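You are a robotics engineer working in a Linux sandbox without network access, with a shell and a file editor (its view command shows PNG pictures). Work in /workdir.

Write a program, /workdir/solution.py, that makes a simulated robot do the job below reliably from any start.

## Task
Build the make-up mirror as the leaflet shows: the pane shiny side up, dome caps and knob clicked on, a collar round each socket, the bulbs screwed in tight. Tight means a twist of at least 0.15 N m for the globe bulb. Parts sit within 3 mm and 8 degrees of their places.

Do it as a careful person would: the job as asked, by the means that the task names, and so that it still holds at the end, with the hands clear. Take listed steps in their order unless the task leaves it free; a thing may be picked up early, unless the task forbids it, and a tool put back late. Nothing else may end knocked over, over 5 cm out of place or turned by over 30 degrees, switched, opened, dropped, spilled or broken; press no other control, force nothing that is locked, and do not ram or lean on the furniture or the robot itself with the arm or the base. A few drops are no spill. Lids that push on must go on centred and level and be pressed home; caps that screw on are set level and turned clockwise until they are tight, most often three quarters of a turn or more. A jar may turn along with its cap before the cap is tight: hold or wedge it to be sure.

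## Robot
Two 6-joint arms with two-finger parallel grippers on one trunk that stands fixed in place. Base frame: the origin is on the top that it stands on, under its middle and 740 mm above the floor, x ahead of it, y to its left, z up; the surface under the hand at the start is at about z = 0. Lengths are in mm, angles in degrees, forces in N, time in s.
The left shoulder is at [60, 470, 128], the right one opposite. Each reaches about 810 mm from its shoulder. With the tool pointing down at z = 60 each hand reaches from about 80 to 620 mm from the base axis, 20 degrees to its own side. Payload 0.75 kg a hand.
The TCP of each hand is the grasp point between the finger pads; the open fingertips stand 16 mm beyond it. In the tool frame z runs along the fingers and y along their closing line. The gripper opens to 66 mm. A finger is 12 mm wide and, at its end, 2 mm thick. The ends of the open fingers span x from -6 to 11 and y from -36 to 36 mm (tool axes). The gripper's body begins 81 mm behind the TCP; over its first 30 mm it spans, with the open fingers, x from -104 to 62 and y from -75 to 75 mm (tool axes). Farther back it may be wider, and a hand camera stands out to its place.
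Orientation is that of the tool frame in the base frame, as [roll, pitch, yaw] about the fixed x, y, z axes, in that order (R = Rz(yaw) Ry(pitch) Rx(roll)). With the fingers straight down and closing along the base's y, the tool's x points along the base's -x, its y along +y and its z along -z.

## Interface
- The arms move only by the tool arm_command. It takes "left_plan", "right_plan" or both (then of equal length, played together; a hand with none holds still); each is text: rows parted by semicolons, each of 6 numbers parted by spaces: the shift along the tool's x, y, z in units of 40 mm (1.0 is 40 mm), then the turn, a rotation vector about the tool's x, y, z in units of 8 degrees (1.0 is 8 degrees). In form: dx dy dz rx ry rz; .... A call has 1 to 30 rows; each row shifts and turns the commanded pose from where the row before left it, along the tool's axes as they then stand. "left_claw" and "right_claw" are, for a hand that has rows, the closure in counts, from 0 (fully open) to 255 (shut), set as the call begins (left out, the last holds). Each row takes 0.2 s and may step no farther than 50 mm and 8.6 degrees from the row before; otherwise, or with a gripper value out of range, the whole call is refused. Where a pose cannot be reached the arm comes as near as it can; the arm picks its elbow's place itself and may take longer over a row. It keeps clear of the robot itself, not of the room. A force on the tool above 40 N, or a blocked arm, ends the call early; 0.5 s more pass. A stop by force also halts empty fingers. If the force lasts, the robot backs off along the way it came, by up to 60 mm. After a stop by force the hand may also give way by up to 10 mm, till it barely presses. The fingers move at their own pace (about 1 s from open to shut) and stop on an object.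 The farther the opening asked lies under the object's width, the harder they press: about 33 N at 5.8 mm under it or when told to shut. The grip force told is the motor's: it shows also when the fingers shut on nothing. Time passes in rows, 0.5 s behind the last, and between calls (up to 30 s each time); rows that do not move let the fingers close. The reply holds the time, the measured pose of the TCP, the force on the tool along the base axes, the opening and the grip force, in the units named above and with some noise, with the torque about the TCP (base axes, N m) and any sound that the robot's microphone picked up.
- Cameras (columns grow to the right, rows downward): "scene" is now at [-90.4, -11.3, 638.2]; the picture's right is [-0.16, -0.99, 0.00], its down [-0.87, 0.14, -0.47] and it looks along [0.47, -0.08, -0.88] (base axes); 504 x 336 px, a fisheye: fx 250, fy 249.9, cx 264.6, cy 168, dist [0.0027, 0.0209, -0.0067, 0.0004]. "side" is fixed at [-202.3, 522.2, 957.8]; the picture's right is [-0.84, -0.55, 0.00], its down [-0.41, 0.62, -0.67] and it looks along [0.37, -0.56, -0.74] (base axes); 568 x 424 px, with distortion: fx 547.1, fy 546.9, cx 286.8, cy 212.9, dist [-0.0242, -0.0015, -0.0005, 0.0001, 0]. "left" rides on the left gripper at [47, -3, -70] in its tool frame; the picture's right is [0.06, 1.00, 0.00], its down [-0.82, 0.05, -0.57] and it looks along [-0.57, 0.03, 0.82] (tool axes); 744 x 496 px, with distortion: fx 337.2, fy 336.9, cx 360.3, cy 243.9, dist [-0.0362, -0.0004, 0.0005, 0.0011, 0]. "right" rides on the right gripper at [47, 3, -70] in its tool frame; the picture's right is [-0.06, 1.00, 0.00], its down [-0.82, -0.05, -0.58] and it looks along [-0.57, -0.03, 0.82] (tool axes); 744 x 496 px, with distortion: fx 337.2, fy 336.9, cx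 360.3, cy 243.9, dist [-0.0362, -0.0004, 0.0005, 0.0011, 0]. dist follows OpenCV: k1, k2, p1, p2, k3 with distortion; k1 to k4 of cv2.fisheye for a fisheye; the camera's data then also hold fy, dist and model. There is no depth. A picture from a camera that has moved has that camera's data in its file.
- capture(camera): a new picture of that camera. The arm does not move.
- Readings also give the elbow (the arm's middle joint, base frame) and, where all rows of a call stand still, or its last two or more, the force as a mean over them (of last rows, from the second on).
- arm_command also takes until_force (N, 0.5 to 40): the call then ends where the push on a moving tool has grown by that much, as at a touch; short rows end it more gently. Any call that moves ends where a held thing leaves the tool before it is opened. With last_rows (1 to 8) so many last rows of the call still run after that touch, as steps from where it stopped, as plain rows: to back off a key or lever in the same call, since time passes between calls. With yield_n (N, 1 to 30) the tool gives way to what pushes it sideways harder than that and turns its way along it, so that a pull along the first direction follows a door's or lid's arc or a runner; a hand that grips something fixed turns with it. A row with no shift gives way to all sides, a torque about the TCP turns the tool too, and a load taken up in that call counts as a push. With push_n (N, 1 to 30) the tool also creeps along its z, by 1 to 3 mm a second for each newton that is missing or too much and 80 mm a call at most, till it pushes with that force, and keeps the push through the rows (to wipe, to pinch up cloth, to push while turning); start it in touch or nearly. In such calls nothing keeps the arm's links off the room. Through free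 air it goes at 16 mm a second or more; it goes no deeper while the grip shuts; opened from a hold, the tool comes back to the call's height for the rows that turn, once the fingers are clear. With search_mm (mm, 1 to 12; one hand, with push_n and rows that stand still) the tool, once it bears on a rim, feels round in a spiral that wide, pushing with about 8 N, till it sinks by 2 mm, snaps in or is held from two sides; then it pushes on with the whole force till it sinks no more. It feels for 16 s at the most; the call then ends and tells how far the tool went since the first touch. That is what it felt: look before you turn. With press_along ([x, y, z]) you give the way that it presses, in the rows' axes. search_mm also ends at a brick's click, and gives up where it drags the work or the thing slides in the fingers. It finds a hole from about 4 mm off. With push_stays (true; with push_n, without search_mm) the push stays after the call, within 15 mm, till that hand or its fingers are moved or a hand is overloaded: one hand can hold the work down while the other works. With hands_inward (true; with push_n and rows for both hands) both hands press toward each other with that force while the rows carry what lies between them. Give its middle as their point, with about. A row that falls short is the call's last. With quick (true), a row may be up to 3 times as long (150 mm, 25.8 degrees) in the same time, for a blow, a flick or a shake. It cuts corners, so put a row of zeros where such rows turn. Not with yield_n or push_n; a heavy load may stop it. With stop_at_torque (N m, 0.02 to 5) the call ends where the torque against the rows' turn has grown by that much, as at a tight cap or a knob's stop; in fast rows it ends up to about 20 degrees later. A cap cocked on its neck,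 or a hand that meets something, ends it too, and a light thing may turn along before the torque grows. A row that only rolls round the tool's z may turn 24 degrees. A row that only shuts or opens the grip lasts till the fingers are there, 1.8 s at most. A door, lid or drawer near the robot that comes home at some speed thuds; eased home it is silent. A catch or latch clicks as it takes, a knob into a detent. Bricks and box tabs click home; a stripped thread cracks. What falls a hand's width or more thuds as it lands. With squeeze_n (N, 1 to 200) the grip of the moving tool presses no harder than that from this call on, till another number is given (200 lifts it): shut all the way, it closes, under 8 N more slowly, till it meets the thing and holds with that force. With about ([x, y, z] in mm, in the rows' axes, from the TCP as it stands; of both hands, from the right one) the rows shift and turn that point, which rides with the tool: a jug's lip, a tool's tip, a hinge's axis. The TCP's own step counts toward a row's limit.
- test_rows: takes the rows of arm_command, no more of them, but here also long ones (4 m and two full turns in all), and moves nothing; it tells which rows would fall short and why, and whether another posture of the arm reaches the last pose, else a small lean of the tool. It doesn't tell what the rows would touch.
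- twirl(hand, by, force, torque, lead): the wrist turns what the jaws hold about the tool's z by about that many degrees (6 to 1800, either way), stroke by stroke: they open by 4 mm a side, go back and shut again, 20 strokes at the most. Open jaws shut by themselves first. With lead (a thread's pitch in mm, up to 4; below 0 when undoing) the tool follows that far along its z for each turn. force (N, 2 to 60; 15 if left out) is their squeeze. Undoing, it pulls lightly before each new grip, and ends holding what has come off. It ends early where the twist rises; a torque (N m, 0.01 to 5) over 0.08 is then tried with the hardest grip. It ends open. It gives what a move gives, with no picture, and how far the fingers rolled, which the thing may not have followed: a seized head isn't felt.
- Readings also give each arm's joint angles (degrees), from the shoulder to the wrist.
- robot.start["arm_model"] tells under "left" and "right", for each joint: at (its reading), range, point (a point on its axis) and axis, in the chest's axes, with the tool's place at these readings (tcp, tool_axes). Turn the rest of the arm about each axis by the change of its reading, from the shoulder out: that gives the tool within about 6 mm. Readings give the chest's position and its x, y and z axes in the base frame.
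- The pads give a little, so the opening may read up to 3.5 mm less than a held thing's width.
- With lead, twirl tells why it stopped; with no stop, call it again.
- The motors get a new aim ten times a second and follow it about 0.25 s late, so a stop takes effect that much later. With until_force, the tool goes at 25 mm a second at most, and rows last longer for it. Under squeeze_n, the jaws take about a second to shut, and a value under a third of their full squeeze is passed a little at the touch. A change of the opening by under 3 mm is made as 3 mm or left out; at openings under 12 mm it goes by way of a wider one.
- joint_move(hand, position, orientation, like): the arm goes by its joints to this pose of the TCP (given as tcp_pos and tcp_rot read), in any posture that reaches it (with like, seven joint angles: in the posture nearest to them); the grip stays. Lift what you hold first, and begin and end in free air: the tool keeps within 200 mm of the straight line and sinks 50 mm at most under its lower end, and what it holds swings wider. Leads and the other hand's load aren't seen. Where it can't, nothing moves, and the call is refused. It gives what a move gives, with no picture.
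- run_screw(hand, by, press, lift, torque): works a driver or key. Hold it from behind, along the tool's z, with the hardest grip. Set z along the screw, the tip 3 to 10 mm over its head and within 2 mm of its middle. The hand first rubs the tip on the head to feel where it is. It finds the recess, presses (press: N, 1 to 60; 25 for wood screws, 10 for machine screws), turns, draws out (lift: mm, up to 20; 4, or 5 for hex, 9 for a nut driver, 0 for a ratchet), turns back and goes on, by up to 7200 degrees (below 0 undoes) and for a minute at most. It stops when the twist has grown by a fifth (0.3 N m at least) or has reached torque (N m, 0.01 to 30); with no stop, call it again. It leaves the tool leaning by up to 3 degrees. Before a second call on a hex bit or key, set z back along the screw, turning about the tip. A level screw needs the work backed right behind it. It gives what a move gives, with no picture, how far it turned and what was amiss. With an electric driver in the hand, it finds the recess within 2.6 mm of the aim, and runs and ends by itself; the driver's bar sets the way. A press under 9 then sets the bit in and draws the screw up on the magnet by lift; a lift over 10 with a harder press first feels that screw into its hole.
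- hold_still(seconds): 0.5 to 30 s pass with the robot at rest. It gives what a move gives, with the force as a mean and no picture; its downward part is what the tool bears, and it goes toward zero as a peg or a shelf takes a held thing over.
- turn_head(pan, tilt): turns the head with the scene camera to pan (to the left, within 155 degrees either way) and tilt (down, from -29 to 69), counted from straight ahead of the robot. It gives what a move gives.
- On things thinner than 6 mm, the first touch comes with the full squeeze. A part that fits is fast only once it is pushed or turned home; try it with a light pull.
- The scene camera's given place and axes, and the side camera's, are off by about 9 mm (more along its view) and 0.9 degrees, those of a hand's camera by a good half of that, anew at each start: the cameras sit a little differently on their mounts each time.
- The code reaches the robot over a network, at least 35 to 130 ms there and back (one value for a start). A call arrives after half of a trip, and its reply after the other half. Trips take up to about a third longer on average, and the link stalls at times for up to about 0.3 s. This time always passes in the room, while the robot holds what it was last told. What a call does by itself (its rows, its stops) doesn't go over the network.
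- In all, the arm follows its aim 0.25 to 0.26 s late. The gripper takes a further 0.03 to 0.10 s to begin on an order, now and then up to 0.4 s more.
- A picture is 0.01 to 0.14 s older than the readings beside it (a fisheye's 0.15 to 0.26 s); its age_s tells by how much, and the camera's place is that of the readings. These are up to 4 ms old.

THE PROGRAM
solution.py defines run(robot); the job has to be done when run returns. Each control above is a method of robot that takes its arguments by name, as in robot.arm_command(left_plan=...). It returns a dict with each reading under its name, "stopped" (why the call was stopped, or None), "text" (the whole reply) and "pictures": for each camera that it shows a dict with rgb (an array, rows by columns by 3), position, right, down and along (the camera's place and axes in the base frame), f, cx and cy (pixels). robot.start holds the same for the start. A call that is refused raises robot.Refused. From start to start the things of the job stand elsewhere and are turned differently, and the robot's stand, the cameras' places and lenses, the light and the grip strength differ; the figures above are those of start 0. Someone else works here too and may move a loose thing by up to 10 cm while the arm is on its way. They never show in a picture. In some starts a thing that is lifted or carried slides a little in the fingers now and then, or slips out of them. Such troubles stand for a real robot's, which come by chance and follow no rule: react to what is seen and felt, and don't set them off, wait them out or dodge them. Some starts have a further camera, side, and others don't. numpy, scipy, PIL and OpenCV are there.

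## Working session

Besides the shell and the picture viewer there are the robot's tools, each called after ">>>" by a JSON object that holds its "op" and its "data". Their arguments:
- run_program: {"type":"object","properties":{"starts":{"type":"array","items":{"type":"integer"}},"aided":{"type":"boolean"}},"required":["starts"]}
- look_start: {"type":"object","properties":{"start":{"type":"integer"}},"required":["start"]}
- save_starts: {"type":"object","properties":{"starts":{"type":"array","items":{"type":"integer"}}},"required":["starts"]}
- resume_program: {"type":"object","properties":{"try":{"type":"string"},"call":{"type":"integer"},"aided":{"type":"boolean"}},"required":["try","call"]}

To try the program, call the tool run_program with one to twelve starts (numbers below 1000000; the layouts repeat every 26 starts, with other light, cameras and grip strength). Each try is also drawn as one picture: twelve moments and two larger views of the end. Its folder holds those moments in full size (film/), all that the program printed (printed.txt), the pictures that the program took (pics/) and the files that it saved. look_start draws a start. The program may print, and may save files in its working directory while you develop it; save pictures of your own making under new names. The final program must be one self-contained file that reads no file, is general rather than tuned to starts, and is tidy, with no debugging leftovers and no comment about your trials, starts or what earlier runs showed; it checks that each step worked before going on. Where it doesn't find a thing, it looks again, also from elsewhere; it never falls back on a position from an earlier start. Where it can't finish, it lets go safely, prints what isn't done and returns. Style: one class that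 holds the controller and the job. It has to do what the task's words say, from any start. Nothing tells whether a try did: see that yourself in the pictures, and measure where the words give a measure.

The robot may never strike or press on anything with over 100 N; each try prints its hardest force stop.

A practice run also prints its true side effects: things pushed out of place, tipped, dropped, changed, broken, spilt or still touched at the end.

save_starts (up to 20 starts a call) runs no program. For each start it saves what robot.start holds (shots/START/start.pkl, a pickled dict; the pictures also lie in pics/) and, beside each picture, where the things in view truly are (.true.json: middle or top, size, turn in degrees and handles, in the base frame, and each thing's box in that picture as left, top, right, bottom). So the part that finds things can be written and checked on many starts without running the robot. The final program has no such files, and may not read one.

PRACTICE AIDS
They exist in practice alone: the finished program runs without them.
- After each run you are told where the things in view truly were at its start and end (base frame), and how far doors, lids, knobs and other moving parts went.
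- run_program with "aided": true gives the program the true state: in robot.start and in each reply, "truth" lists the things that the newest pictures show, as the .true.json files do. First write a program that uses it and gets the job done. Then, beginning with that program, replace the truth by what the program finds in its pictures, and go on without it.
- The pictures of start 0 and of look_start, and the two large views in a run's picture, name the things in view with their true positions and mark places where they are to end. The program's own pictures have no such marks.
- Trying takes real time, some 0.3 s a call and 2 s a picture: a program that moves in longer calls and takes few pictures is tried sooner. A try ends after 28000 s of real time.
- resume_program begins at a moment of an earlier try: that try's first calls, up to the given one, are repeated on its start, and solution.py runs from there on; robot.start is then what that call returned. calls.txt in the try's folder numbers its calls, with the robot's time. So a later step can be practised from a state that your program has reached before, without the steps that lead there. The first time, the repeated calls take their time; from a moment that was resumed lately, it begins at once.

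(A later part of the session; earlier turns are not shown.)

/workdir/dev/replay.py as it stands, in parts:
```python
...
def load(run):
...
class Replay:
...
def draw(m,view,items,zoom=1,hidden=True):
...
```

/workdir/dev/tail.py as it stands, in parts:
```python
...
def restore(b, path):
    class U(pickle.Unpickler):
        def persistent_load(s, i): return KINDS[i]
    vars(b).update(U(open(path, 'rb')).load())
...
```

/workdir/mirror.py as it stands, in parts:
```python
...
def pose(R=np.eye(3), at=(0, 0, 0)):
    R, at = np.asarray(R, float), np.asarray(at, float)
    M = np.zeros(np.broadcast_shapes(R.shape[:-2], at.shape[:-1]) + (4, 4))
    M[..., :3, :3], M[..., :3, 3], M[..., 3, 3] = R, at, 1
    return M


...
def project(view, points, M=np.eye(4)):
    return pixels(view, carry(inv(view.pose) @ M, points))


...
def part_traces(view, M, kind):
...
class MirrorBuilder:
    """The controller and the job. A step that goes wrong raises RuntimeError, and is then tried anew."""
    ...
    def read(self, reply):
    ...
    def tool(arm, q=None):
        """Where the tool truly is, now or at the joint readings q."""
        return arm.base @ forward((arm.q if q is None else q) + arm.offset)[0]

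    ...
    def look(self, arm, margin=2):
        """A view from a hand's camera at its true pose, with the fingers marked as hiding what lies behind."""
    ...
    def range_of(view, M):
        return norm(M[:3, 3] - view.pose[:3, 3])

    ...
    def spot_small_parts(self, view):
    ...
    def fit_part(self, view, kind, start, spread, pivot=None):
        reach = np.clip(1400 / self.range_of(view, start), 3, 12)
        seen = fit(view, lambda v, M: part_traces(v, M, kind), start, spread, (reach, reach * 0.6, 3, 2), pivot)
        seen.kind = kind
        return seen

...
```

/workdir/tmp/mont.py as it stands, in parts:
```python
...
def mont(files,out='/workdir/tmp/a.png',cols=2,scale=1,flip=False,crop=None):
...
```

```bash
cd /workdir && cat src/c_motion.py
```

```text
class MirrorBuilder:
    """The controller and the job. A step that goes wrong raises RuntimeError, and is then tried anew."""

    def __init__(self, robot):
        self.robot = robot
        self.casts = {}
        self.frame = self.leaflet = self.rack = self.pane = self.rest = None
        self.pane_fitted = False
        self.loose, self.fitted = [], []
        self.left, self.right = self.arms = [self.new_arm("left", 1), self.new_arm("right", -1)]
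        self.read(robot.start)
        for arm in self.arms:
            camera = camera_pose(robot.start["pictures"][arm.name])
            arm.mount = arm.read_mount = inv(arm.shoulder @ forward(arm.q)[0]) @ camera

    # ---- Arms ----

    @staticmethod
    def new_arm(name, side):
        """base, offset and mount are the true shoulder, joint zeros and camera, once calibrated."""
        shoulder = shift(60, 470 * side, 128)
        return Record(name=name, side=side, shoulder=shoulder, base=shoulder, offset=np.zeros(6), mount=None,
                      read_mount=None, q=None, sense=np.zeros(6), width=OPEN_WIDTH, held=None,
                      range=JOINT_RANGE if side > 0 else np.sort(JOINT_RANGE * MIRRORED, axis=0),
                      home=np.array([12 * side, -12, 82, 0, 105, 0.]))

    def read(self, reply):
        for arm in self.arms:
            roll, pitch, yaw = reply[arm.name + "_tcp_rot"]
            tool = pose(spin(2, yaw) @ spin(1, pitch) @ spin(0, roll), reply[arm.name + "_tcp_pos"])
            q = backward(inv(arm.shoulder) @ tool)
            if not np.isfinite(q).all():
                q = np.delete(reply[arm.name + "_joint angles"], 2) * (MIRRORED if arm.side > 0 else 1)
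            arm.q, arm.width = q, reply[arm.name + "_gripper_width"]
        return reply

    def other(self, arm):
        return self.right if arm is self.left else self.left

    @staticmethod
    def tool(arm, q=None):
        """Where the tool truly is, now or at the joint readings q."""
        return arm.base @ forward((arm.q if q is None else q) + arm.offset)[0]

    @staticmethod
    def joints(arm, tool):
        """The joint readings at which the tool truly has these poses; NaN where it cannot."""
        true = backward(inv(arm.base) @ tool)
        q = true - arm.offset
        allowed = ((q > arm.range[0]) & (q < arm.range[1])).all(-1) & (true[..., 2] > STRAIGHTEST_ELBOW)
        return np.where(allowed[..., None], q, np.nan)

    def command(self, arm, rows, width=None, **options):
        for first in range(0, len(rows), 30):
            options[arm.name + "_plan"] = "; ".join(" ".join("%.5f" % v for v in row) for row in rows[first:first + 30])
            if width is not None:
                options[arm.name + "_claw"] = int(round(255 * (1 - np.clip(width / OPEN_WIDTH, 0, 1))))
            reply = self.read(self.robot.arm_command(**options))
            if reply["stopped"]:
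                break
        return reply

    def drive(self, arm, goals, width=None, pace=1.0):
        """Move through these joint angles, with the command leading the joints by their lag."""
        corners = np.vstack([arm.q, goals])
        path = np.vstack([np.linspace(a, b, int(abs(b - a).max()) + 2)[:-1] for a, b in zip(corners, corners[1:])]
                         + [corners[-1]])
        tools = forward(path)[0]
        steps = untwist(inv(tools[:-1]) @ tools[1:])
        length = np.r_[0, np.cumsum(np.maximum(norm(steps[:, :3], axis=1) / 45, norm(steps[:, 3:], axis=1) / 8) + 1e-9)]
        count = int(length[-1] / pace + 1.9)
        share = np.cumsum(np.r_[0.5, np.ones(count - 2), 0.4] if count > 1 else [1])
        stops = np.stack([np.interp(share / share[-1] * length[-1], length, joint) for joint in path.T], 1)
        commands, last = [arm.q + joint_lag(arm.q, arm.sense)], arm.q
        for q in stops:
            moving = abs(q - last) > 0.04
            arm.sense, last = np.where(moving, np.sign(q - last), arm.sense), np.where(moving, q, last)
            commands.append(q + joint_lag(q, arm.sense))
        reply = self.command(arm, rows_between(forward(commands + commands[-1:] * 2)[0]), width)
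        if reply["stopped"]:
            raise RuntimeError("the %s arm was stopped: %s" % (arm.name, reply["stopped"]))
        return reply

    def line(self, arm, start, end):
        """Joint angles along the straight way between two poses of the tool."""
        step = untwist(inv(start) @ end)
        count = int(max(norm(step[:3]) / 8, norm(step[3:]) / 3)) + 1
        return self.joints(arm, np.array([start @ twist(step * (i + 1) / count) for i in range(count)]))

    def glide(self, arm, goal, width=None, pace=0.5):
        way = self.line(arm, self.tool(arm), goal)
        if np.isnan(way[-1]).any():
            raise RuntimeError("the %s arm cannot reach its goal" % arm.name)
        return self.drive(arm, way[~np.isnan(way).any(1)], width, pace)

    def settle(self, arm, goal, point, within, depth=None):
        """Glide to a pose, and correct until the tool's `point` is that near its place, across and in height."""
        for _ in range(6):
            self.glide(arm, goal)
            off = carry(self.tool(arm), point) - carry(goal, point)
            if norm(off[:2]) < within and abs(off[2]) < (depth or within):
                return
        if norm(off) > within + 3:
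            raise RuntimeError("the %s arm stays %.0f mm off its goal" % (arm.name, norm(off)))

    def rise(self, arm, height, width=None):
        """Go straight up, as far as the arm can."""
        way = self.line(arm, self.tool(arm), lifted(self.tool(arm), height))
        way = way[~np.isnan(way).any(1)]
        self.drive(arm, way if len(way) else arm.q - (0, height / 9, 0, 0, 0, 0), width, 0.5)

    def set_fingers(self, arm, width, **options):
        return self.command(arm, np.zeros((1, 6)), width, **options)

    # ---- Keeping clear ----

    def base_blocks(self):
        return [post(arm.base[:2, 3], radius, top) for arm in self.arms for radius, top in ((108, 22), (80, 170))]

    def mast_blocks(self):
        foot = (self.left.base[:2, 3] + self.right.base[:2, 3]) / 2 - (60, 0)
        return [post(foot, 55, 45), post(foot, 38, 700, lean=-0.08)]

    def rack_blocks(self):
        return [] if self.rack is None else [block(self.rack, RACK_HALF, RACK_TOP)]

    def furniture(self):
        blocks = self.base_blocks() + self.mast_blocks() + self.rack_blocks() + [block(shift(850, 0, 0), (60, 2000), 2000)]
        if self.leaflet is not None:
            blocks.append(block(self.leaflet @ shift(36, 0, 0), (40, LEAFLET_HALF_WIDTH), LEAFLET_TOP, 6, lean=LEAFLET_LEAN))
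        if self.rest is not None:
            blocks.append(block(self.rest, (45, 45), REST_TOP))
        return blocks

    def pane_blocks(self):
        if self.pane is None:
            return []
        heights = carry(self.pane, np.c_[HOLES * 1.3, np.zeros(4)])[:, 2]
        return [block(self.pane, PANE_HALF, heights.max() + PANE_THICKNESS, bottom=heights.min())]

    def frame_blocks(self):
        if self.frame is None:
            return []
        blocks = [block(self.frame, FRAME_HALF, BOARD_TOP)]
        for axis, side in itertools.product((0, 1), (-1, 1)):
            across = np.eye(2)[axis]
            middle = pose(at=np.r_[side * across * (FRAME_HALF - 6), 0])
            blocks.append(block(self.frame @ middle, np.where(across, 6, FRAME_HALF), BORDER_TOP))
        for places, radius, top in (SOCKETS, 11, SOCKET_TOP), (STUDS, 8, STANDOFF_TOP), (STUDS, 3.5, PIN_TOP), ([SHAFT], 3, SHAFT_TOP):
            blocks += [post(self.on_frame(place), radius, top) for place in places]
        return blocks

    def on_frame(self, place, height=0):
        return carry(self.frame, np.r_[place, height])

    def seat_pose(self, part):
        return self.frame @ shift(*part.kind.seats[part.seat], part.kind.seated)

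    def obstacles(self, skip=None):
        blocks = self.furniture() + self.frame_blocks() + ([] if skip == "pane" else self.pane_blocks())
        for part in self.loose:
            blocks += [] if part is skip else part_blocks(part.kind, part.pose)
        for part in self.fitted:
            blocks += [] if part is skip else part_blocks(part.kind, self.seat_pose(part))
        return blocks

    @staticmethod
    def load_balls(held):
        """Balls that cover a held thing, in the tool's axes."""
        if held is None:
            return np.zeros((0, 4))
        if held.kind is BULB:
            balls = np.array([(0, 0, 0, 22.5), (0, 0, -32, 14), (0, 0, -51, 7)])
        elif held.kind is None:
            balls = np.array([(x, y, 2.5, 6) for x in np.linspace(-82, 82, 7) for y in np.linspace(-87, 87, 7)])
        else:
            balls = np.array([(0, 0, held.kind.height / 2, held.kind.radius + 1)])
        return np.c_[carry(held.grip, balls[:, :3]), balls[:, 3]]

    def gaps(self, arm, q, blocks, width, load=None):
        """For each set of joint angles, the room around each ball of the gripper, its load and the forearm."""
        q = np.atleast_2d(q)
        tool, elbow, wrist = forward(q + arm.offset)
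        balls = np.vstack([gripper_balls(width), self.load_balls(load)])
        forearm = np.stack([elbow + share * (wrist - elbow) for share in (0, 0.3, 0.55, 0.8)], 1)
        points = carry(arm.base, np.concatenate([carry(tool, balls[:, :3]), forearm], 1))
        room = np.concatenate([distance_to(blocks, points[i:i + 64]) for i in range(0, len(points), 64)])
        read = carry(arm.shoulder @ forward(q)[0], gripper_balls(width)[:, :3])
        room[:, :read.shape[1]] = np.minimum(room[:, :read.shape[1]], distance_to(KEEP_OUT, read))
        return np.minimum(room, points[..., 2]) - np.r_[balls[:, 3], [36] * 4]

    def crowding(self, arm, q, blocks, width):
        """A cost for coming near things: infinite where the arm cannot go or would touch something."""
        cost, reached = np.full(len(q), np.inf), ~np.isnan(q).any(1)
        if reached.any():
            gaps = self.gaps(arm, q[reached], blocks, width)
            radius = np.r_[gripper_balls(width)[:, 3], [36] * 4]
            least, ample = np.where(radius > 13, 2.5, 0), np.minimum(1.5 * radius, 22)
            near = (np.maximum(1 - gaps / ample, 0) ** 2).sum(1)
            cost[reached] = np.where((gaps > least).all(1), near, np.inf)
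        return cost

    @staticmethod
    def effort(start, q):
        """Roughly the seconds that a move takes."""
        return np.nan_to_num(norm((q - start) * (1.6, 1.6, 1.3, 1, 1, 1), axis=-1) / 40, nan=np.inf)

    def travel(self, arm, goal, width=None, pace=1.0):
        """Go to joint angles in free air, arching over whatever is in the way."""
        blocks, start = self.obstacles(), arm.q
        spread = max(arm.width, width or 0)
        raises = [np.array(step, float) for step in [(0, 0, 0, 0, 0, 0), (0, -8, 0, 0, 0, 0), (0, -18, 0, 0, 0, 0),
                                                     (0, -14, -14, 0, 0, 0), (0, -35, 15, 0, 0, 0)]]
        routes = [[start + a, goal + b] for a in raises for b in raises]
        routes += [[start + a, np.r_[start[0], arm.home[1:5], start[5]], np.r_[goal[0], arm.home[1:5], goal[5]], goal + b]
                   for a in raises[:3] for b in raises[:3]]
        routes = [np.vstack([start, np.clip(route, *arm.range), goal]) for route in routes]
        ends = self.gaps(arm, [start, goal], blocks, spread, arm.held).min(1)
        best = (-np.inf, None)
        for route in sorted(routes, key=lambda route: self.effort(route[:-1], route[1:]).sum()):
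            path = np.vstack([np.linspace(a, b, int(abs(b - a).max() / 2) + 2) for a, b in zip(route, route[1:])])
            away = self.effort(start, path), self.effort(goal, path)
            wanted = np.minimum(22, np.minimum(ends[0] - 1 + 15 * away[0], ends[1] - 1 + 15 * away[1]))
            spare = (self.gaps(arm, path, blocks, spread, arm.held).min(1) - wanted).min()
            if spare > best[0]:
                best = (spare, route)
            if spare >= 0:
                break
        if best[0] < -12:
            raise RuntimeError("the %s arm finds no free way" % arm.name)
        self.drive(arm, best[1][1:], width, pace)
        if norm((self.tool(arm) - self.tool(arm, goal))[:3, 3]) > 25:
            raise RuntimeError("the %s arm fell short of its goal" % arm.name)

    def park(self, arm):
        if abs(arm.q - arm.home)[:5].max() > 5:
            self.travel(arm, np.r_[arm.home[:5], arm.q[5]])
```

```bash
cd /workdir && cat src/d_seeing.py
```

```text
    # ---- Looking ----

    def capture(self, camera):
        picture = self.robot.capture(camera=camera)["pictures"][camera]
        if camera not in self.casts:
            self.casts[camera] = colour_cast(picture)
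        return make_view(picture, self.casts[camera], camera_pose(picture))

    def look(self, arm, margin=2):
        """A view from a hand's camera at its true pose, with the fingers marked as hiding what lies behind."""
        view = self.capture(arm.name)
        view.q = backward(inv(arm.shoulder) @ view.pose @ inv(arm.read_mount))
        view.tool = self.tool(arm, view.q)
        view.pose = view.tool @ arm.mount
        for piece in finger_pieces(arm.width):
            paint(view, view.hidden, carry(view.tool, piece), margin)
        return view

    @staticmethod
    def hiding(view, bodies, margin=2):
        """The same view, with these bodies hiding what lies behind them too."""
        masked = Record(**vars(view))
        masked.hidden = view.hidden.copy()
        for points in bodies:
            paint(view, masked.hidden, points, margin)
        return masked

    def view_options(self, arm, point, distances, downward):
        """Free joint angles at which the camera sees a point, clear of the fingers, about this steeply."""
        aim = spin(0, 20) @ (0, 0, 1)
        options = [tool_poses(point, carry(arm.mount, aim * distance), np.arange(0, 360, 15), 75 - np.array(downward))[0]
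                   for distance in distances]
        q = self.joints(arm, np.concatenate(options))
        q = q[~np.isnan(q).any(1)]
        return q[self.gaps(arm, q, self.obstacles(), OPEN_WIDTH, arm.held).min(1) > 30] if len(q) else q

    def look_at(self, arm, point, distance, downward=(90, 80, 70, 60, 50, 40), turn=None):
        """Look at a point as steeply as the arm can, with the wrist about as it is or turned to `turn`."""
        near = arm.q if turn is None else np.r_[arm.q[:5], turn]
        for angle in downward:
            q = self.view_options(arm, point, [distance], [angle])
            if len(q):
                self.travel(arm, q[self.effort(near, q).argmin()], OPEN_WIDTH if arm.held is None else None)
                return self.look(arm)
        raise RuntimeError("the %s camera cannot be brought to look at %s" % (arm.name, np.round(point)))

    def find_frame(self, view):
        """Search a scene view for the frame; the standoffs, or its last pose, tell which way round it lies."""
        found, score = search_from_above(view, view.masks["pink"], BOARD_TOP, BOARD_HALF, range(-90, 90, 3))
        if score < 0.35:
            return None
        ways = [found, found @ pose(spin(2, 180))]
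        if self.frame is not None:
            return max(ways, key=lambda M: M[:3, 0] @ self.frame[:3, 0])
        ways = [fit(view, lambda v, M: frame_traces(v, M, False), M, (10, 10, 0, 0, 0, 3), (4, 3, 2)).pose for M in ways]
        dots = np.vstack([ring(4, np.r_[stud, 42], 6) for stud in STUDS])
        return min(ways, key=lambda M: sample(view.masks["pink"], project(view, dots, M)[None]).mean())

    def find_large_things(self):
        """Find the frame, the leaflet, the rack and the pane with the scene camera."""
        for pan, tilt in (0, 58), (-25, 55), (25, 55), (0, 45), (0, 68):
            self.read(self.robot.turn_head(pan=pan, tilt=tilt))
            view = self.capture("scene")
            frame = self.find_frame(view)
            if frame is not None:
                break
        else:
            raise RuntimeError("the frame is not to be seen")
        self.frame = frame
        view = self.hiding(view, map(block_points, self.frame_blocks()[:1] + self.base_blocks()), 1)
        other = 1 - 2 * view.masks["green"]
        self.leaflet = self.find_leaflet(view, other)
        view = self.hiding(view, [carry(self.leaflet, self.leaflet_face(np.array([-1, 1]), np.array([0, LEAFLET_TOP])))], 1)
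        rack, score = search_from_above(view, view.masks["wood"] - view.masks["green"], RACK_TOP, RACK_HALF, range(-90, 90, 5))
        self.rack = rack if score > 0.7 else None
        if not self.pane_fitted:
            view = self.hiding(view, map(block_points, self.rack_blocks()), 1)
            top = REST_TOP + PANE_THICKNESS
            pane, score = search_from_above(view, other, top, PANE_HALF, range(-90, 90, 4))
            self.pane = lifted(pane, REST_TOP) if score > 0.8 else None
            self.rest = self.pane

    @staticmethod
    def leaflet_face(across, heights):
        return np.array([(z * LEAFLET_LEAN, y * LEAFLET_HALF_WIDTH, z) for y in across for z in heights])

    def find_leaflet(self, view, other):
        """The pose of the leaflet's foot: a leaning sheet with the table beside it and in front of it."""
        other = cv2.GaussianBlur(other * (view.hidden == 0), (0, 0), 1)
        heights = np.array([15, 40, 65, 90])
        inside = np.vstack([self.leaflet_face([-0.95, 0.95], heights), self.leaflet_face(np.linspace(-0.9, 0.9, 8), [15])])
        outside = np.vstack([self.leaflet_face([-1.05, 1.05], heights), self.leaflet_face(np.linspace(-0.9, 0.9, 8), [-4])])
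        x, y, yaw = (a.ravel() for a in np.meshgrid(np.arange(400, 680, 7), np.arange(-400, 400, 7), np.arange(-8, 9, 4)))
        poses = pose(spin(2, yaw), np.c_[x, y, 0 * x])
        score = (sample(other, project(view, inside, poses)) - sample(other, project(view, outside, poses))).mean(1)
        return poses[score.argmax()]

    # ---- Calibration ----

    def calibrate(self, arm):
        """Fit the arm's shoulder, joint zeros and camera mount to pictures of the frame and of its own fingertips."""
        middle = self.on_frame((0, 0), BOARD_TOP)
        options = self.view_options(arm, middle, (290, 350, 410), range(50, 100, 8))
        options = options[self.tool(arm, options)[:, 2, 3] > 170]
        chosen = [options[self.effort(arm.q, options).argmin()]]
        while len(chosen) < 12:
            apart = norm((options[:, None] - np.array(chosen)) * (3, 2.5, 2, 1, 1.2, 0.5), axis=2)
            chosen.append(options[apart.min(1).argmax()])
        first = sorted(chosen[:6], key=lambda q: q[5] * np.sign(np.mean(np.array(chosen[:6])[:, 5]) - arm.q[5]))
        shots, brightest = [], 0
        for q in first + chosen[6:]:
            try:
                self.travel(arm, q, OPEN_WIDTH)
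            except RuntimeError as trouble:
                print(trouble)
            view = self.look(arm, margin=30)
            brightest = np.maximum(brightest, view.image.mean(2))
            rough = search_from_above(view, view.masks["pink"] - view.masks["green"], BOARD_TOP, BOARD_HALF,
                                      bearing(self.frame[:3, 0]) + np.arange(-9, 10, 3))[0]
            tries = [fit(view, frame_traces, start, (30, 30, 30, 6, 6, 6), (24, 16, 10, 6, 4, 2, 2))
                     for start in (rough, self.frame)]
            seen = max(tries, key=lambda result: result.count)
            if seen.count > 150 and seen.share > 0.75:
                shots.append((view.q, self.frame @ inv(seen.pose) @ view.pose))
                corners = finger_corners(brightest) if len(shots) >= 6 else None
                if self.adjust(arm, shots, view, corners) and corners is not None:
                    return
        raise RuntimeError("the %s arm could not be calibrated" % arm.name)

    def adjust(self, arm, shots, view, corners):
        """Set the arm's model from (joint readings, true camera pose) pairs; true if it explains them."""
        q, cameras = (np.array(column) for column in zip(*shots))
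        spread = np.array([12, 12, 3, 1, 1, 1.5] + [3] * 5 + [3, 3, 5, 0.5, 0.5, 0.5])

        def misfit(x):
            x = x * spread
            arm.base, arm.offset, arm.mount = arm.shoulder @ twist(x[:6]), np.r_[0, x[6:11]], arm.read_mount @ twist(x[11:])
            off = untwist(inv(self.tool(arm, q)) @ cameras @ inv(arm.mount)) * (2.5, 2.5, 2.5, 14, 14, 14)
            tips = [] if corners is None else 2 * (pixels(view, carry(inv(arm.mount), FINGER_CORNERS)) - corners)
            return np.r_[off.ravel(), np.ravel(tips)]

        off = misfit(solve(misfit, solve(misfit, np.zeros(len(spread)), 3), 4, scale=3))
        explained = abs(off[:6 * len(q)]).reshape(-1, 6).max(1) < 4
        return explained.sum() >= max(6, len(q) - 2) and abs(off[6 * len(q):]).max(initial=0) < 6

    # ---- Finding the loose parts ----

    def observe(self, view):
        """Bring the list of loose parts up to date with what a hand camera's view shows."""
        pale = [block_points(obstacle) for obstacle in self.pane_blocks()]
        pale.append(carry(self.leaflet, self.leaflet_face([-1, 1], [0, 80, 160, LEAFLET_TOP])))
        pale += [carry(M, piece) for part in self.fitted if part.kind is BULB
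                 for M in [self.seat_pose(part)] for piece in part_pieces(view, M, BULB)]
        wide = self.hiding(view, pale)
        large = self.frame_blocks() + self.rack_blocks() + self.base_blocks() + self.mast_blocks()
        narrow = self.hiding(wide, map(block_points, large))
        found = self.spot_bulbs(wide)
        narrow = self.hiding(narrow, [carry(bulb.pose, piece) for bulb in found for piece in part_pieces(view, bulb.pose, BULB)], 0)
        found += self.spot_small_parts(narrow)
        for part in list(self.loose):
            middle = project(view, ring(part.kind.radius * 0.75, (0, 0, 0 if part.kind is BULB else part.kind.height), 12), part.pose)
            exposed = in_view(wide if part.kind is BULB else narrow, middle).all() and self.range_of(view, part.pose) < 450
            if exposed and sample(view.masks[part.kind.colour], middle[None]).mean() < 0.1:
                self.loose.remove(part)
        for new in found:
            new.doubt = self.range_of(view, new.pose) / new.whole ** 2
            same = [part for part in self.loose if norm(part.pose[:2, 3] - new.pose[:2, 3]) < new.kind.radius + 12]
            if all(new.doubt < max(part.doubt, 400) for part in same):
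                self.loose = [part for part in self.loose if all(part is not old for old in same)] + [new]

    @staticmethod
    def range_of(view, M):
        return norm(M[:3, 3] - view.pose[:3, 3])

    @staticmethod
    def on_level(view, pixel, height):
        """The point of the table's airspace at this height that a pixel shows, or None."""
        ray = sight(view, pixel)
        point = view.pose[:3, 3] + ray * (height - view.pose[2, 3]) / min(ray[2], -1e-6)
        return point if ray[2] < -0.45 and -90 < point[0] < 780 and abs(point[1]) < 820 else None

    def spot_small_parts(self, view):
        found = []
        for kind in CAP, KNOB, COLLAR:
            mask = ((view.masks[kind.colour] > 0.5) & (view.hidden == 0)).astype(np.uint8)
            mask = cv2.morphologyEx(mask, cv2.MORPH_OPEN, np.ones((3, 3), np.uint8))
            for outline in cv2.findContours(mask, cv2.RETR_EXTERNAL, cv2.CHAIN_APPROX_SIMPLE)[0]:
                blob = cv2.moments(cv2.convexHull(outline))
                if blob["m00"] < 50:
                    continue
                point = self.on_level(view, (blob["m10"] / blob["m00"], blob["m01"] / blob["m00"]), kind.height / 2)
                if point is None:
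                    continue
                M = shift(point[0], point[1], 0)
                area = cv2.contourArea(cv2.convexHull(project(view, part_pieces(view, M, kind)[0], M).astype(np.float32)))
                if 0.5 < blob["m00"] / area < 1.5:
                    seen = self.fit_part(view, kind, M, (6, 6, 1, 0, 0, 0))
                    if seen.share > 0.7 and seen.whole > 0.5:
                        found.append(seen)
        return found

    def fit_part(self, view, kind, start, spread, pivot=None):
        reach = np.clip(1400 / self.range_of(view, start), 3, 12)
        seen = fit(view, lambda v, M: part_traces(v, M, kind), start, spread, (reach, reach * 0.6, 3, 2), pivot)
        seen.kind = kind
        return seen

    def spot_bulbs(self, view):
        white = ((view.masks["white"] > 0.5) & (view.hidden == 0)).astype(np.uint8)
        depth = cv2.distanceTransform(np.pad(white, 1), cv2.DIST_L2, 5)[1:-1, 1:-1]
        peaks = (depth > 7) & (depth >= cv2.dilate(depth, np.ones((15, 15), np.uint8)))
        found = []
        for row, column in sorted(zip(*np.nonzero(peaks)), key=lambda peak: -depth[peak]):
            globes = []
            for height in BULB.radius, RACK_TOP + 42:
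                point = self.on_level(view, (column, row), height)
                if point is None or any(norm(point - bulb.pose[:3, 3]) < 35 for bulb in found):
                    continue
                size = BULB.radius * view.focal[0] / carry(inv(view.pose), point)[2]
                if 0.7 < depth[row, column] / size < 1.25:
                    globes.append(fit(view, globe_traces, pose(at=point), (10, 10, 10, 0, 0, 0), (size / 3 + 2, size / 6 + 2, 3, 2)))
            globe = max(globes, key=lambda result: result.count, default=None)
            if globe is not None and globe.share > 0.5 and globe.whole > 0.4:
                seen = self.fit_bulb(view, globe.pose[:3, 3])
                if seen.share > 0.6 and seen.whole > 0.45 and all(norm((seen.pose - bulb.pose)[:3, 3]) > 35 for bulb in found):
                    found.append(seen)
        return found

    def fit_bulb(self, view, middle):
        """Fit a bulb about a globe: it stands in the rack, lies on the table or leans on something."""
        bulb = np.maximum(2 * view.masks["white"] - 1, -view.masks["green"] - 0.2) * (view.hidden == 0)
        ray = unit(middle - view.pose[:3, 3])
        tries = []
        for height, lean in (RACK_TOP + 42, 0), (BULB.radius, 74), (BULB.radius, 100):
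            point = middle + ray * (height - middle[2]) / ray[2]
            if norm(point - middle) < 0.1 * norm(middle - view.pose[:3, 3]) + 5:
                ways = [pose(spin(2, yaw) @ spin(1, lean), point) for yaw in range(0, 360 if lean else 1, 15)]
                start = max(ways, key=lambda M: overlap(view, M, BULB, bulb))
                tries.append(self.fit_part(view, BULB, start, (4, 4, 2, 12, 4, 0), start))
                tries[-1].count *= 0.93 if lean > 90 else 1
        return max(tries, key=lambda seen: seen.count, default=Record(share=0))

    def missing(self):
        """The kinds of which fewer are known than the mirror needs."""
        known = self.loose + self.fitted + [arm.held for arm in self.arms if arm.held]
        return [kind for kind in KINDS if sum(part.kind is kind for part in known) < len(kind.seats)]

    def survey(self, arm, again=False):
        """Look over this arm's half of the table, until all parts are known; `again` looks from other sides."""
        spots = [(620, 330), (450, 450), (270, 520), (230, 250), (60, 200), (150, -40), (520, 60), (80, 640)]
        for x, y in spots:
            if not self.missing():
                return
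            try:
                self.observe(self.look_at(arm, np.array([x, y * arm.side, 0]), 330 if again else 400,
                                          turn=120 * arm.side if again else None))
            except RuntimeError as trouble:
                print(trouble)
```

```bash
cd /workdir && cat src/e_parts.py src/z_job.py exp/ins.py dev/tail.py dev/replay.py build.py
```

```text
    # ---- Choosing grasps ----

    @staticmethod
    def opening(kind):
        return min(2 * kind.radius + 20, OPEN_WIDTH)

    def best(self, arm, tools, blocks, width, back=(0, 0, 0), up=0, near=None):
        """Costs of tool poses that are reached from a pose `back` along the tool and `up`."""
        q, before = self.joints(arm, tools), self.joints(arm, lifted(tools @ shift(*back), up))
        q[np.isnan(before).any(1) | (abs(q - before).max(1) > 50)] = np.nan
        cost = self.crowding(arm, q, blocks, width)
        before[~np.isfinite(cost)] = np.nan
        cost += self.crowding(arm, before, blocks, width) / 2
        strain = np.maximum(8 - np.minimum(q - arm.range[0], arm.range[1] - q), 0) * (1, 1, 1, 1, 2, 1)
        strain = strain.sum(1) / 4 + np.maximum(45 - q[:, 2], 0) / 10 + abs(q[:, 3]) / 60
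        return np.nan_to_num(cost + strain, nan=np.inf, posinf=np.inf) + self.effort(arm.q if near is None else near, q) / 4

    def grasp_poses(self, part):
        """Tool poses that hold a part between the fingertips, and the tilt of each."""
        kind, headings = part.kind, np.arange(0, 360, 10)
        if kind is BULB:
            headings = headings + bearing(part.pose[:3, 2])
            return tool_poses(part.pose[:3, 3], (3.8, 0, 7), headings, np.arange(-45, 55, 9))
        tools, tilts = tool_poses(carry(part.pose, (0, 0, 0)), (3.8, 0, 11.7), headings, np.arange(-40, 50, 8))
        lowest = 4 * np.cos(np.radians(tilts)) + 5 * abs(np.sin(np.radians(tilts)))
        tools[:, 2, 3] += lowest + (3 if kind is CAP else 5.5)
        return tools, tilts

    def grasps(self, arm, part, to_fit):
        """The best grasp at each tilt, as records of cost, tool pose and the part's pose in the tool."""
        tools, tilts = self.grasp_poses(part)
        blocks, extra = self.obstacles(skip=part), abs(tilts) / 25
        if part.kind is BULB:
            blocks += part_blocks(BULB, part.pose)[1:]
            base = -(inv(tools) @ part.pose)[:, :3, 2]
            slant = np.degrees(np.arctan2(base[:, 0], base[:, 2]))
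            fits = (slant > 26) & (slant < 66) & (abs(base[:, 1]) < 0.35)
            if to_fit or lean_of(part.pose) < 30:
                extra = np.where(fits, abs(slant - 38) / 8 + 8 * abs(base[:, 1]), np.inf)
        cost = np.full(len(tools), np.inf)
        tried = np.isfinite(extra)
        if tried.any():
            cost[tried] = extra[tried] + self.best(arm, tools[tried], blocks, self.opening(part.kind), (0, 0, -HOVER))
            cost[np.isnan(self.joints(arm, lifted(tools, 25))).any(1)] = np.inf
        picks = [np.where(tilts == tilt, cost, np.inf).argmin() for tilt in set(tilts[np.isfinite(cost)])]
        return sorted((Record(arm=arm, part=part, cost=cost[i], tool=tools[i], grip=inv(tools[i]) @ part.pose) for i in picks),
                      key=lambda grasp: grasp.cost)

    def open_seats(self, kind):
        return [seat for seat in range(len(kind.seats))
                if not any(part.kind is kind and part.seat == seat for part in self.fitted)]

    def insertion(self, arm, kind, grip, seats, near=None):
        """The best seat and tool pose (with the part seated) for a grip; None if the arm reaches none."""
        blocks, best = self.obstacles(), None
        for seat in seats:
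            tools = placements(grip, self.on_frame(kind.seats[seat], kind.seated), 0)
            cost = self.best(arm, tools, blocks, 2 * kind.radius + 10, up=kind.entry - kind.seated + 20, near=near)
            if cost.min() < (best.cost if best else np.inf):
                best = Record(cost=cost.min(), tool=tools[cost.argmin()], seat=seat)
        return best

    def direct_plan(self, arm, part):
        """The best grasp from which the same arm can fit the part; None if there is none."""
        best = None
        for grasp in self.grasps(arm, part, True)[:6]:
            if best and grasp.cost > best.cost:
                break
            place = self.insertion(arm, part.kind, grasp.grip, self.open_seats(part.kind), self.joints(arm, grasp.tool))
            if place and (best is None or grasp.cost + place.cost < best.cost):
                best = Record(cost=grasp.cost + place.cost, grasp=grasp, place=place)
        return best

    # ---- Handling the small parts ----

    def pick(self, grasp):
        """Look at the part from close by, take it and lift it."""
        arm, part, tool = grasp.arm, grasp.part, grasp.tool
        kind, width = part.kind, self.opening(part.kind)
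        self.park(self.other(arm))
        self.travel(arm, self.joints(arm, tool @ shift(0, 0, -HOVER)), width)
        part.doubt = np.inf
        self.observe(self.look(arm))
        seen = [new for new in self.loose if new.kind is kind and new.doubt < 400 and norm((new.pose - part.pose)[:3, 3]) < 20]
        if not seen:
            self.loose = [other for other in self.loose if other is not part]
            raise RuntimeError("the %s is no longer where it was" % kind.name)
        tool, part = pose(at=(seen[0].pose - part.pose)[:3, 3]) @ tool, seen[0]
        if not np.isfinite(self.crowding(arm, self.joints(arm, tool[None]), self.obstacles(skip=part), width)[0]):
            raise RuntimeError("something is in the way of the grasp")
        point = carry(inv(tool), part.pose[:3, 3])
        self.settle(arm, tool @ shift(0, 0, -20), point, 2.5, 4)
        self.settle(arm, tool, point, 1.3)
        grip = inv(self.tool(arm)) @ part.pose
        self.set_fingers(arm, 0)
        self.loose = [other for other in self.loose if other is not part]
        if abs(arm.width - 2 * kind.radius + 1.5) > 4:
            self.set_fingers(arm, width)
            raise RuntimeError("the fingers closed to %.0f mm, not on the %s" % (arm.width, kind.name))
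        grip[1, 3] -= carry(grip, (0, 0, 0 if kind is BULB else 8))[1]
        arm.held = Record(kind=kind, grip=grip)
        self.rise(arm, 55)

    def measure_grip(self, arm, view):
        """Find how the held part lies in the fingers now."""
        held = arm.held
        if abs(arm.width - 2 * held.kind.radius + 1.5) > 4:
            raise RuntimeError("the %s has slipped out" % held.kind.name)
        start = view.tool @ held.grip
        pivot = pose(view.tool[:3, :3], carry(start, (0, 0, 0 if held.kind is BULB else 8)))
        seen = self.fit_part(view, held.kind, start, (3, 0.7, 3, 6, 10, 6) if held.kind is BULB else (2, 0.5, 2, 1, 3, 0), pivot)
        if seen.share < 0.6:
            raise RuntimeError("the %s is not seen well in the fingers" % held.kind.name)
        held.grip = inv(view.tool) @ seen.pose
        return seen

    def measure_frame(self, view, bodies=()):
        """The frame's pose as this view has it. The pose that is kept follows it over the table."""
        bodies = list(bodies) + [carry(M, piece) for part in self.fitted if part.kind is BULB
                                 for M in [self.seat_pose(part)] for piece in part_pieces(view, M, BULB)]
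        bodies += [block_points(obstacle) for obstacle in self.pane_blocks()]
        view = self.hiding(view, bodies)
        seen = fit(view, lambda v, M: frame_traces(v, M, not self.pane_fitted), self.frame, (3, 3, 0.7, 0.15, 0.15, 0.6), (12, 7, 4, 2, 2))
        if seen.count < 20 or seen.share < 0.5:
            raise RuntimeError("the frame is not where it was")
        self.frame = flat(seen.pose)
        return seen

    def aim(self, arm, place):
        """Hover over a seat, measure both the frame and the grip, and give the tool pose with the part at its entry."""
        kind = arm.held.kind
        self.travel(arm, self.joints(arm, lifted(place.tool, kind.entry - kind.seated + 20)))
        view = self.look(arm)
        held = self.measure_grip(arm, view)
        frame = self.measure_frame(view, [carry(held.pose, piece) for piece in part_pieces(view, held.pose, kind)]).pose
        R = turn_onto(place.tool[:3, :3] @ arm.held.grip[:3, 2], frame[:3, 2]) @ place.tool[:3, :3]
        return pose(R, carry(frame, np.r_[kind.seats[place.seat], kind.entry]) - R @ arm.held.grip[:3, 3])

    # ---- The job ----

    def prepare(self):
        for arm in self.arms:
            self.park(arm)
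        self.find_large_things()
        for arm in self.arms:
            self.calibrate(arm)
            self.survey(arm)
            self.park(arm)


def run(robot):
    MirrorBuilder(robot).prepare()
def run(robot):
    b = MirrorBuilder(Rec(robot))
    try:
        b.prepare(); checkpoint(b, 'prep')
        for kind in (CAP, KNOB, COLLAR, BULB):
            plans = [p for part in b.loose if part.kind is kind for arm in b.arms for p in [b.direct_plan(arm, part)] if p]
            p = min(plans, key=lambda p: p.cost); arm = p.grasp.arm; seat = p.place.seat
            say(b, kind.name, arm.name, 'cost %.1f' % p.cost, 'tilt %.0f' % (180 - lean_of(p.grasp.tool)), 'seat', seat)
            b.pick(p.grasp); g0 = arm.held.grip; say(b, 'w', arm.width)
            entry = b.aim(arm, p.place); say(b, 'grip change', untwist(inv(g0) @ arm.held.grip)); pt = arm.held.grip[:3, 3]
            b.settle(arm, lifted(entry, 3), pt, 0.5, 1.2); say(b, 'above', where(b, arm, seat))
            r = b.glide(arm, lifted(entry, -5), pace=0.05); say(b, 'in', where(b, arm, seat), brief(b, arm, r)); b.look(arm)
            down = [float(v) for v in -b.tool(arm)[2, :3]]
            if kind is COLLAR: r = b.glide(arm, lifted(entry, -17.5), pace=0.1)
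            else: r = b.command(arm, np.zeros((12, 6)), push_n=3 if kind is BULB else 20, press_along=down)
            say(b, 'pushed', where(b, arm, seat), brief(b, arm, r)); b.look(arm)
            r = b.set_fingers(arm, 2 * kind.radius + 12); say(b, 'opened', where(b, arm, seat), brief(b, arm, r))
            arm.held = None; b.glide(arm, b.tool(arm) @ shift(0, 0, -40)); b.look(arm); b.fitted.append(Record(kind=kind, seat=seat))
        checkpoint(b, 'stood')
        tools, tilts = tool_poses(b.on_frame(SOCKETS[seat], 96), (0, 0, 7), np.arange(0, 360, 10), [0]); q = b.joints(arm, tools); i = np.nanargmin(abs(q[:, 5]))
        b.travel(arm, b.joints(arm, lifted(tools[i], 40)), 66); v = b.look(arm); s = b.fit_part(v, BULB, shift(*b.on_frame(SOCKETS[seat], 98)), (4, 4, 4, 5, 5, 0))
        say(b, 'bulb', s.pose[:3, 3] - b.on_frame(SOCKETS[seat]), lean_of(s.pose), s.share)
        goal = pose(tools[i][:3, :3], s.pose[:3, 3] + (0, 0, 7)); b.settle(arm, goal, (0, 0, 7), 1)
        for i in range(2):
            r = b.read(b.robot.twirl(hand=arm.name, by=900, torque=0.2, lead=2.8)); say(b, 'twirl', b.tool(arm)[:3, 3] - b.on_frame(SOCKETS[seat]), brief(b, arm, r)); b.look(arm)
        b.rise(arm, 50); b.look(arm)
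    except Exception: traceback.print_exc()
import pickle, time as _time, traceback, os
np.set_printoptions(precision=2, suppress=True, linewidth=200)
cv2.setNumThreads(1)
class Rec:
    def __init__(s, robot):
        s.r = robot; s.start = robot.start; s.Refused = robot.Refused; s.n = 0; s.time = robot.start['time']; s.pics = 0
        s.f = open('log.pkl', 'wb'); s.dump(('start', {}, robot.start))
    def dump(s, e):
        n, k, r = e; r = dict(r)
        if r.get('pictures'): r['pictures'] = {c: dict(p, rgb=cv2.imencode('.png', p['rgb'], [cv2.IMWRITE_PNG_COMPRESSION, 1])[1] if n == 'start' else None) for c, p in r['pictures'].items()}
        pickle.dump((n, k, r), s.f); s.f.flush()
    def __getattr__(s, n):
        f = getattr(s.r, n)
        def g(**k):
            try: r = f(**k)
            except s.Refused as e:
                s.dump((n, k, dict(refused=str(e)))); raise
            s.n += 1; s.time = r.get('time', s.time); s.pics += n == 'capture'; s.last = r; s.dump((n, k, r)); return r
        return g
def state(b):
    d = {k: v for k, v in vars(b).items() if k != 'robot'}
    return d
def checkpoint(b, name):
    class P(pickle.Pickler):
        def persistent_id(s, o):
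            for i, k in enumerate(KINDS):
                if o is k: return i
    P(open(name + '.ck', 'wb')).dump(state(b)); say(b, 'checkpoint', name)
def restore(b, path):
    class U(pickle.Unpickler):
        def persistent_load(s, i): return KINDS[i]
    vars(b).update(U(open(path, 'rb')).load())
def say(b, *a):
    print('[%d c%d p%d]' % (b.robot.time, b.robot.n, b.robot.pics), *a, flush=True)
def parts(b):
    return ' '.join('%s(%.0f,%.0f,%.0f%s)' % (p.kind.name[:4], *p.pose[:3, 3], '|%.0f' % lean_of(p.pose) if lean_of(p.pose) > 1 else '') for p in sorted(b.loose, key=lambda p: p.kind.name))
def brief(b, arm, r):
    import re
    t = [l for l in r['text'].split('\n') if not re.match(r'(left|right)[_ ](tcp|force|ft|grip|grasp|joint|elbow|mean)|chest|head|time', l)]
    return 'F %s w %.1f %s' % (np.array(r.get(arm.name + '_mean force', r[arm.name + '_force'])), arm.width, ' '.join(t)[:260])
def where(b, arm, seat):
    return carry(b.tool(arm), arm.held.grip[:3, 3]) - b.on_frame(arm.held.kind.seats[seat])
import sys,pickle,glob,cv2,numpy as np; sys.path[:0]=['/workdir/tmp','/workdir']
from mont import mont
np.set_printoptions(precision=2,suppress=True,linewidth=200)
def load(run):
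    f=open(f'/workdir/runs/{run}/log.pkl','rb'); L=[]
    while True:
        try: L.append(pickle.load(f))
        except EOFError: break
    pics=sorted(p for p in glob.glob(f'/workdir/runs/{run}/pics/*.png'))
    n=sum(e[0]=='capture' for e in L); pics=pics[len(pics)-n:]; i=0
    for name,k,r in L:
        if name=='capture': r['file']=pics[i]; i+=1
        if name=='start':
            for p in r.get('pictures',{}).values(): p['rgb']=cv2.imdecode(p['rgb'],1)
    return L
class End(BaseException): pass
class Replay:
    class Refused(Exception): pass
    def __init__(s,run,stop=None): s.L=load(run); s.start=s.L[0][2]; s.n=0; s.time=0; s.pics=0; s.stop=stop
    def __getattr__(s,name):
        def g(**k):
            s.n+=1
            if s.n>=len(s.L) or s.n==s.stop: raise End('end')
            n,kk,r=s.L[s.n]
            if n!=name: raise End(f'diverged at {s.n}: {name} vs {n}')
            if 'refused' in r: raise s.Refused(r['refused'])
            s.time=r.get('time',s.time); s.last=r
            if n=='capture':
                s.pics+=1; s.file=r['file']; c=kk['camera']; return dict(r,pictures={c:dict(r['pictures'][c],rgb=cv2.imread(r['file'])[...,::-1].copy())})
            return r
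        return g
def draw(m,view,items,zoom=1,hidden=True):
    im=np.clip(view.image[...,::-1]-6,0,255).astype(np.uint8).copy()
    if hidden: cv2.drawContours(im,cv2.findContours(view.hidden,cv2.RETR_LIST,cv2.CHAIN_APPROX_NONE)[0],-1,(255,0,255),1)
    im=cv2.resize(im,None,fx=zoom,fy=zoom,interpolation=cv2.INTER_CUBIC)
    for traces,M,col in items:
        for t in traces(view,M):
            if len(t[0]):
                for u in m.project(view,t[0],M):
                    if abs(u).max()<2000: cv2.circle(im,tuple(int(round((a*zoom+(zoom-1)/2)*8)) for a in u),8,col,-1,shift=3)
    return im
import sys,glob
s=''.join(open(f).read() for f in sorted(glob.glob('/workdir/src/*.py')))
open('/workdir/mirror.py','w').write(s)
if sys.argv[1]!='final':
    s+='\n\n'+open('/workdir/dev/tail.py').read()+'\n'+open('/workdir/exp/%s.py'%sys.argv[1]).read()
open('/workdir/solution.py','w').write(s)
```

```bash
cd /workdir && cat runs/011_start6/printed.txt; ls runs/011_start6 runs/011_start6/pics; cat runs/011_start17/printed.txt; cat tmp/mont.py
```

```text
[121 c66 p31] checkpoint prep
[121 c66 p31] dome cap left cost 1.5 tilt 0 seat 0
[130 c72 p32] w 16.8
[133 c74 p33] grip change [-0.36 -0.36  1.26 -0.08  0.14 -0.  ]
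[134 c75 p33] above [-0.    0.39 64.54]
[136 c76 p33] in [-0.52  0.15 56.87] F [ 0.32 -0.88  4.4 ] w 16.8 
[139 c78 p34] pushed [-0.02 -0.02 50.91] F [-3.4   5.06 20.61] w 16.8 heard: snap
[140 c80 p35] opened [-0.03  0.02 41.57] F [-1.    0.87  9.73] w 29.8 
[142 c82 p36] knob left cost 1.3 tilt 0 seat 0
[152 c88 p37] w 22.6
[155 c90 p38] grip change [-0.25  0.16  1.    0.1  -0.07  0.  ]
[159 c93 p38] above [ 0.16  0.04 50.36]
[161 c94 p38] in [-0.05  0.43 42.89] F [ 0.15 -1.96  5.96] w 22.6 
[164 c96 p39] pushed [-0.08  0.14 33.95] F [-3.02  5.27 19.81] w 22.4 heard: snap
[165 c98 p40] opened [ 2.43 -2.52 28.59] F [-1.43  2.91 11.1 ] w 36.0 
[167 c100 p41] collar right cost 1.2 tilt 0 seat 5
Traceback (most recent call last):
  File "solution.py", line 1265, in run
    b.pick(p.grasp); g0 = arm.held.grip; say(b, 'w', arm.width)
    ~~~~~~^^^^^^^^^
  File "solution.py", line 1146, in pick
    raise RuntimeError("the %s is no longer where it was" % kind.name)
RuntimeError: the collar is no longer where it was
runs/011_start6:
calls.txt
film
film.png
log.pkl
pics
prep.ck
printed.txt
solution.py

runs/011_start6/pics:
000_left.json
000_left.png
000_right.json
000_right.png
000_scene.json
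000_scene.png
000_side.json
000_side.png
005_scene.json
005_scene.png
007_left.json
007_left.png
010_left.json
010_left.png
012_left.json
012_left.png
015_left.json
015_left.png
017_left.json
017_left.png
020_left.json
020_left.png
022_left.json
022_left.png
025_left.json
025_left.png
028_left.json
028_left.png
030_left.json
030_left.png
032_left.json
032_left.png
035_left.json
035_left.png
037_left.json
037_left.png
040_left.json
040_left.png
042_left.json
042_left.png
045_left.json
045_left.png
049_right.json
049_right.png
052_right.json
052_right.png
054_right.json
054_right.png
056_right.json
056_right.png
059_right.json
059_right.png
061_right.json
061_right.png
064_right.json
064_right.png
066_right.json
066_right.png
069_right.json
069_right.png
071_right.json
071_right.png
074_right.json
074_right.png
076_right.json
076_right.png
079_right.json
079_right.png
081_right.json
081_right.png
085_left.json
085_left.png
092_left.json
092_left.png
096_left.json
096_left.png
098_left.json
098_left.png
101_left.json
101_left.png
104_left.json
104_left.png
111_left.json
111_left.png
116_left.json
116_left.png
119_left.json
119_left.png
122_left.json
122_left.png
126_right.json
126_right.png
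[89 c52 p24] checkpoint prep
[89 c52 p24] dome cap left cost 1.9 tilt 0 seat 0
[99 c59 p25] w 16.8
[102 c61 p26] grip change [ 0.01 -0.02  0.63 -0.01 -0.06  0.  ]
[109 c67 p26] above [-0.84  0.01 65.35]
[111 c68 p26] in [-0.12 -0.95 58.3 ] F [ 1.35 -2.52  5.31] w 16.8 
[114 c70 p27] pushed [ 1.79 -2.36 47.53] F [-1.48  2.05 19.01] w 16.8 heard: snap
[116 c72 p28] opened [ 1.81 -2.33 47.52] F [-1.66  2.69 -0.57] w 29.8 
[118 c74 p29] knob left cost 4.0 tilt 40 seat 0
[127 c80 p30] w 22.8
[131 c82 p31] grip change [-0.52 -0.07 -0.35 -0.2   0.91  0.17]
[136 c85 p31] above [ 0.37  0.03 50.06]
[138 c86 p31] in [-1.12 -0.14 43.44] F [ 4.99 -7.01  3.75] w 22.8 
[141 c88 p32] pushed [-1.16 -0.3  34.01] F [ 5.05 -3.84 18.11] w 22.8 heard: snap
[142 c90 p33] opened [-1.39  0.15 34.33] F [-9.97 14.42 -1.39] w 35.8 
[144 c92 p34] collar right cost 1.3 tilt 0 seat 4
Traceback (most recent call last):
  File "solution.py", line 1265, in run
    b.pick(p.grasp); g0 = arm.held.grip; say(b, 'w', arm.width)
    ~~~~~~^^^^^^^^^
  File "solution.py", line 1146, in pick
    raise RuntimeError("the %s is no longer where it was" % kind.name)
RuntimeError: the collar is no longer where it was
import cv2,numpy as np,sys
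def mont(files,out='/workdir/tmp/a.png',cols=2,scale=1,flip=False,crop=None):
    ims=[]
    for f in files:
        im=cv2.imread(f) if isinstance(f,str) else f
        if crop: im=im[crop[1]:crop[3],crop[0]:crop[2]]
        if flip: im=im[::-1,::-1]
        im=cv2.resize(im,None,fx=scale,fy=scale,interpolation=cv2.INTER_CUBIC if scale>1 else cv2.INTER_AREA)
        if isinstance(f,str): cv2.putText(im,f.split('/')[-1][:-4],(4,16),0,0.5,(0,255,255),1)
        ims.append(im)
    h=max(i.shape[0] for i in ims); w=max(i.shape[1] for i in ims)
    ims=[cv2.copyMakeBorder(i,0,h-i.shape[0],0,w-i.shape[1],0) for i in ims]
    while len(ims)%cols: ims.append(ims[0]*0)
    cv2.imwrite(out,np.vstack([np.hstack(ims[i:i+cols]) for i in range(0,len(ims),cols)]))
```

View /workdir/start0/pics/000_side.png

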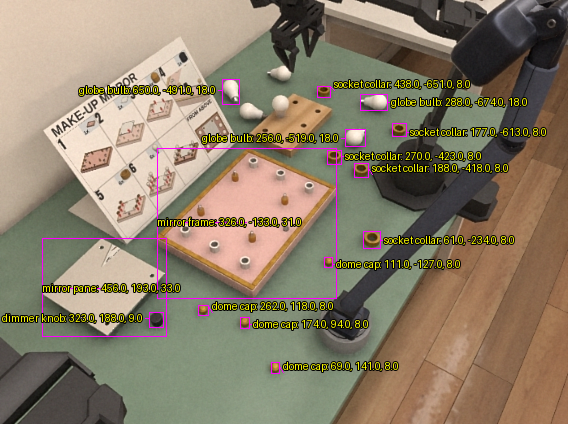

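```bash
cd /workdir && cat > dev/d1.py <<'E'
import sys; sys.path.insert(0,'/workdir/dev')
from replay import *
import mirror as m
src=open('/workdir/dev/tail.py').read(); exec(src, vars(m))
ims=[]
for run in ('011_start6','011_start17'):
    L=load(run); R=Replay(run); b=m.MirrorBuilder(R); m.restore(b,f'/workdir/runs/{run}/prep.ck')
    n=max(i for i,e in enumerate(L) if e[0]=='capture'); b.read(L[n-1][2]); R.n=n-1
    arm=b.right; v=b.look(arm)
    part=min((p for p in b.loose if p.kind is m.COLLAR),key=lambda p:np.linalg.norm(p.pose[:2,3]-v.tool[:2,3]))
    s=b.fit_part(v,m.COLLAR,part.pose,(6,6,1,0,0,0)); print(part.pose[:3,3],s.pose[:3,3],s.count,s.share,s.whole, b.range_of(v,s.pose))
    print([ (x.kind.name,x.pose[:3,3],x.share,x.whole) for x in b.spot_small_parts(v)])
    im=draw(m,v,[(lambda v,M:m.part_traces(v,M,m.COLLAR),s.pose,(0,0,255))],2); c=m.project(v,np.array([0,0,8.]),s.pose).astype(int)*2
    ims.append(im[max(c[1]-200,0):c[1]+200,c[0]-250:c[0]+250])
mont(ims)
E
python dev/d1.py
```

```text
[ 265.5  -176.36   -0.23] [ 264.48 -174.25   -0.98] 57 0.6477272727272727 0.6477272727272727 150.80588854844746
[]
[ 430.67 -501.46   -0.21] [ 430.98 -501.42   -1.19] 57 0.6477272727272727 0.6477272727272727 139.74424325151284
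[]
```

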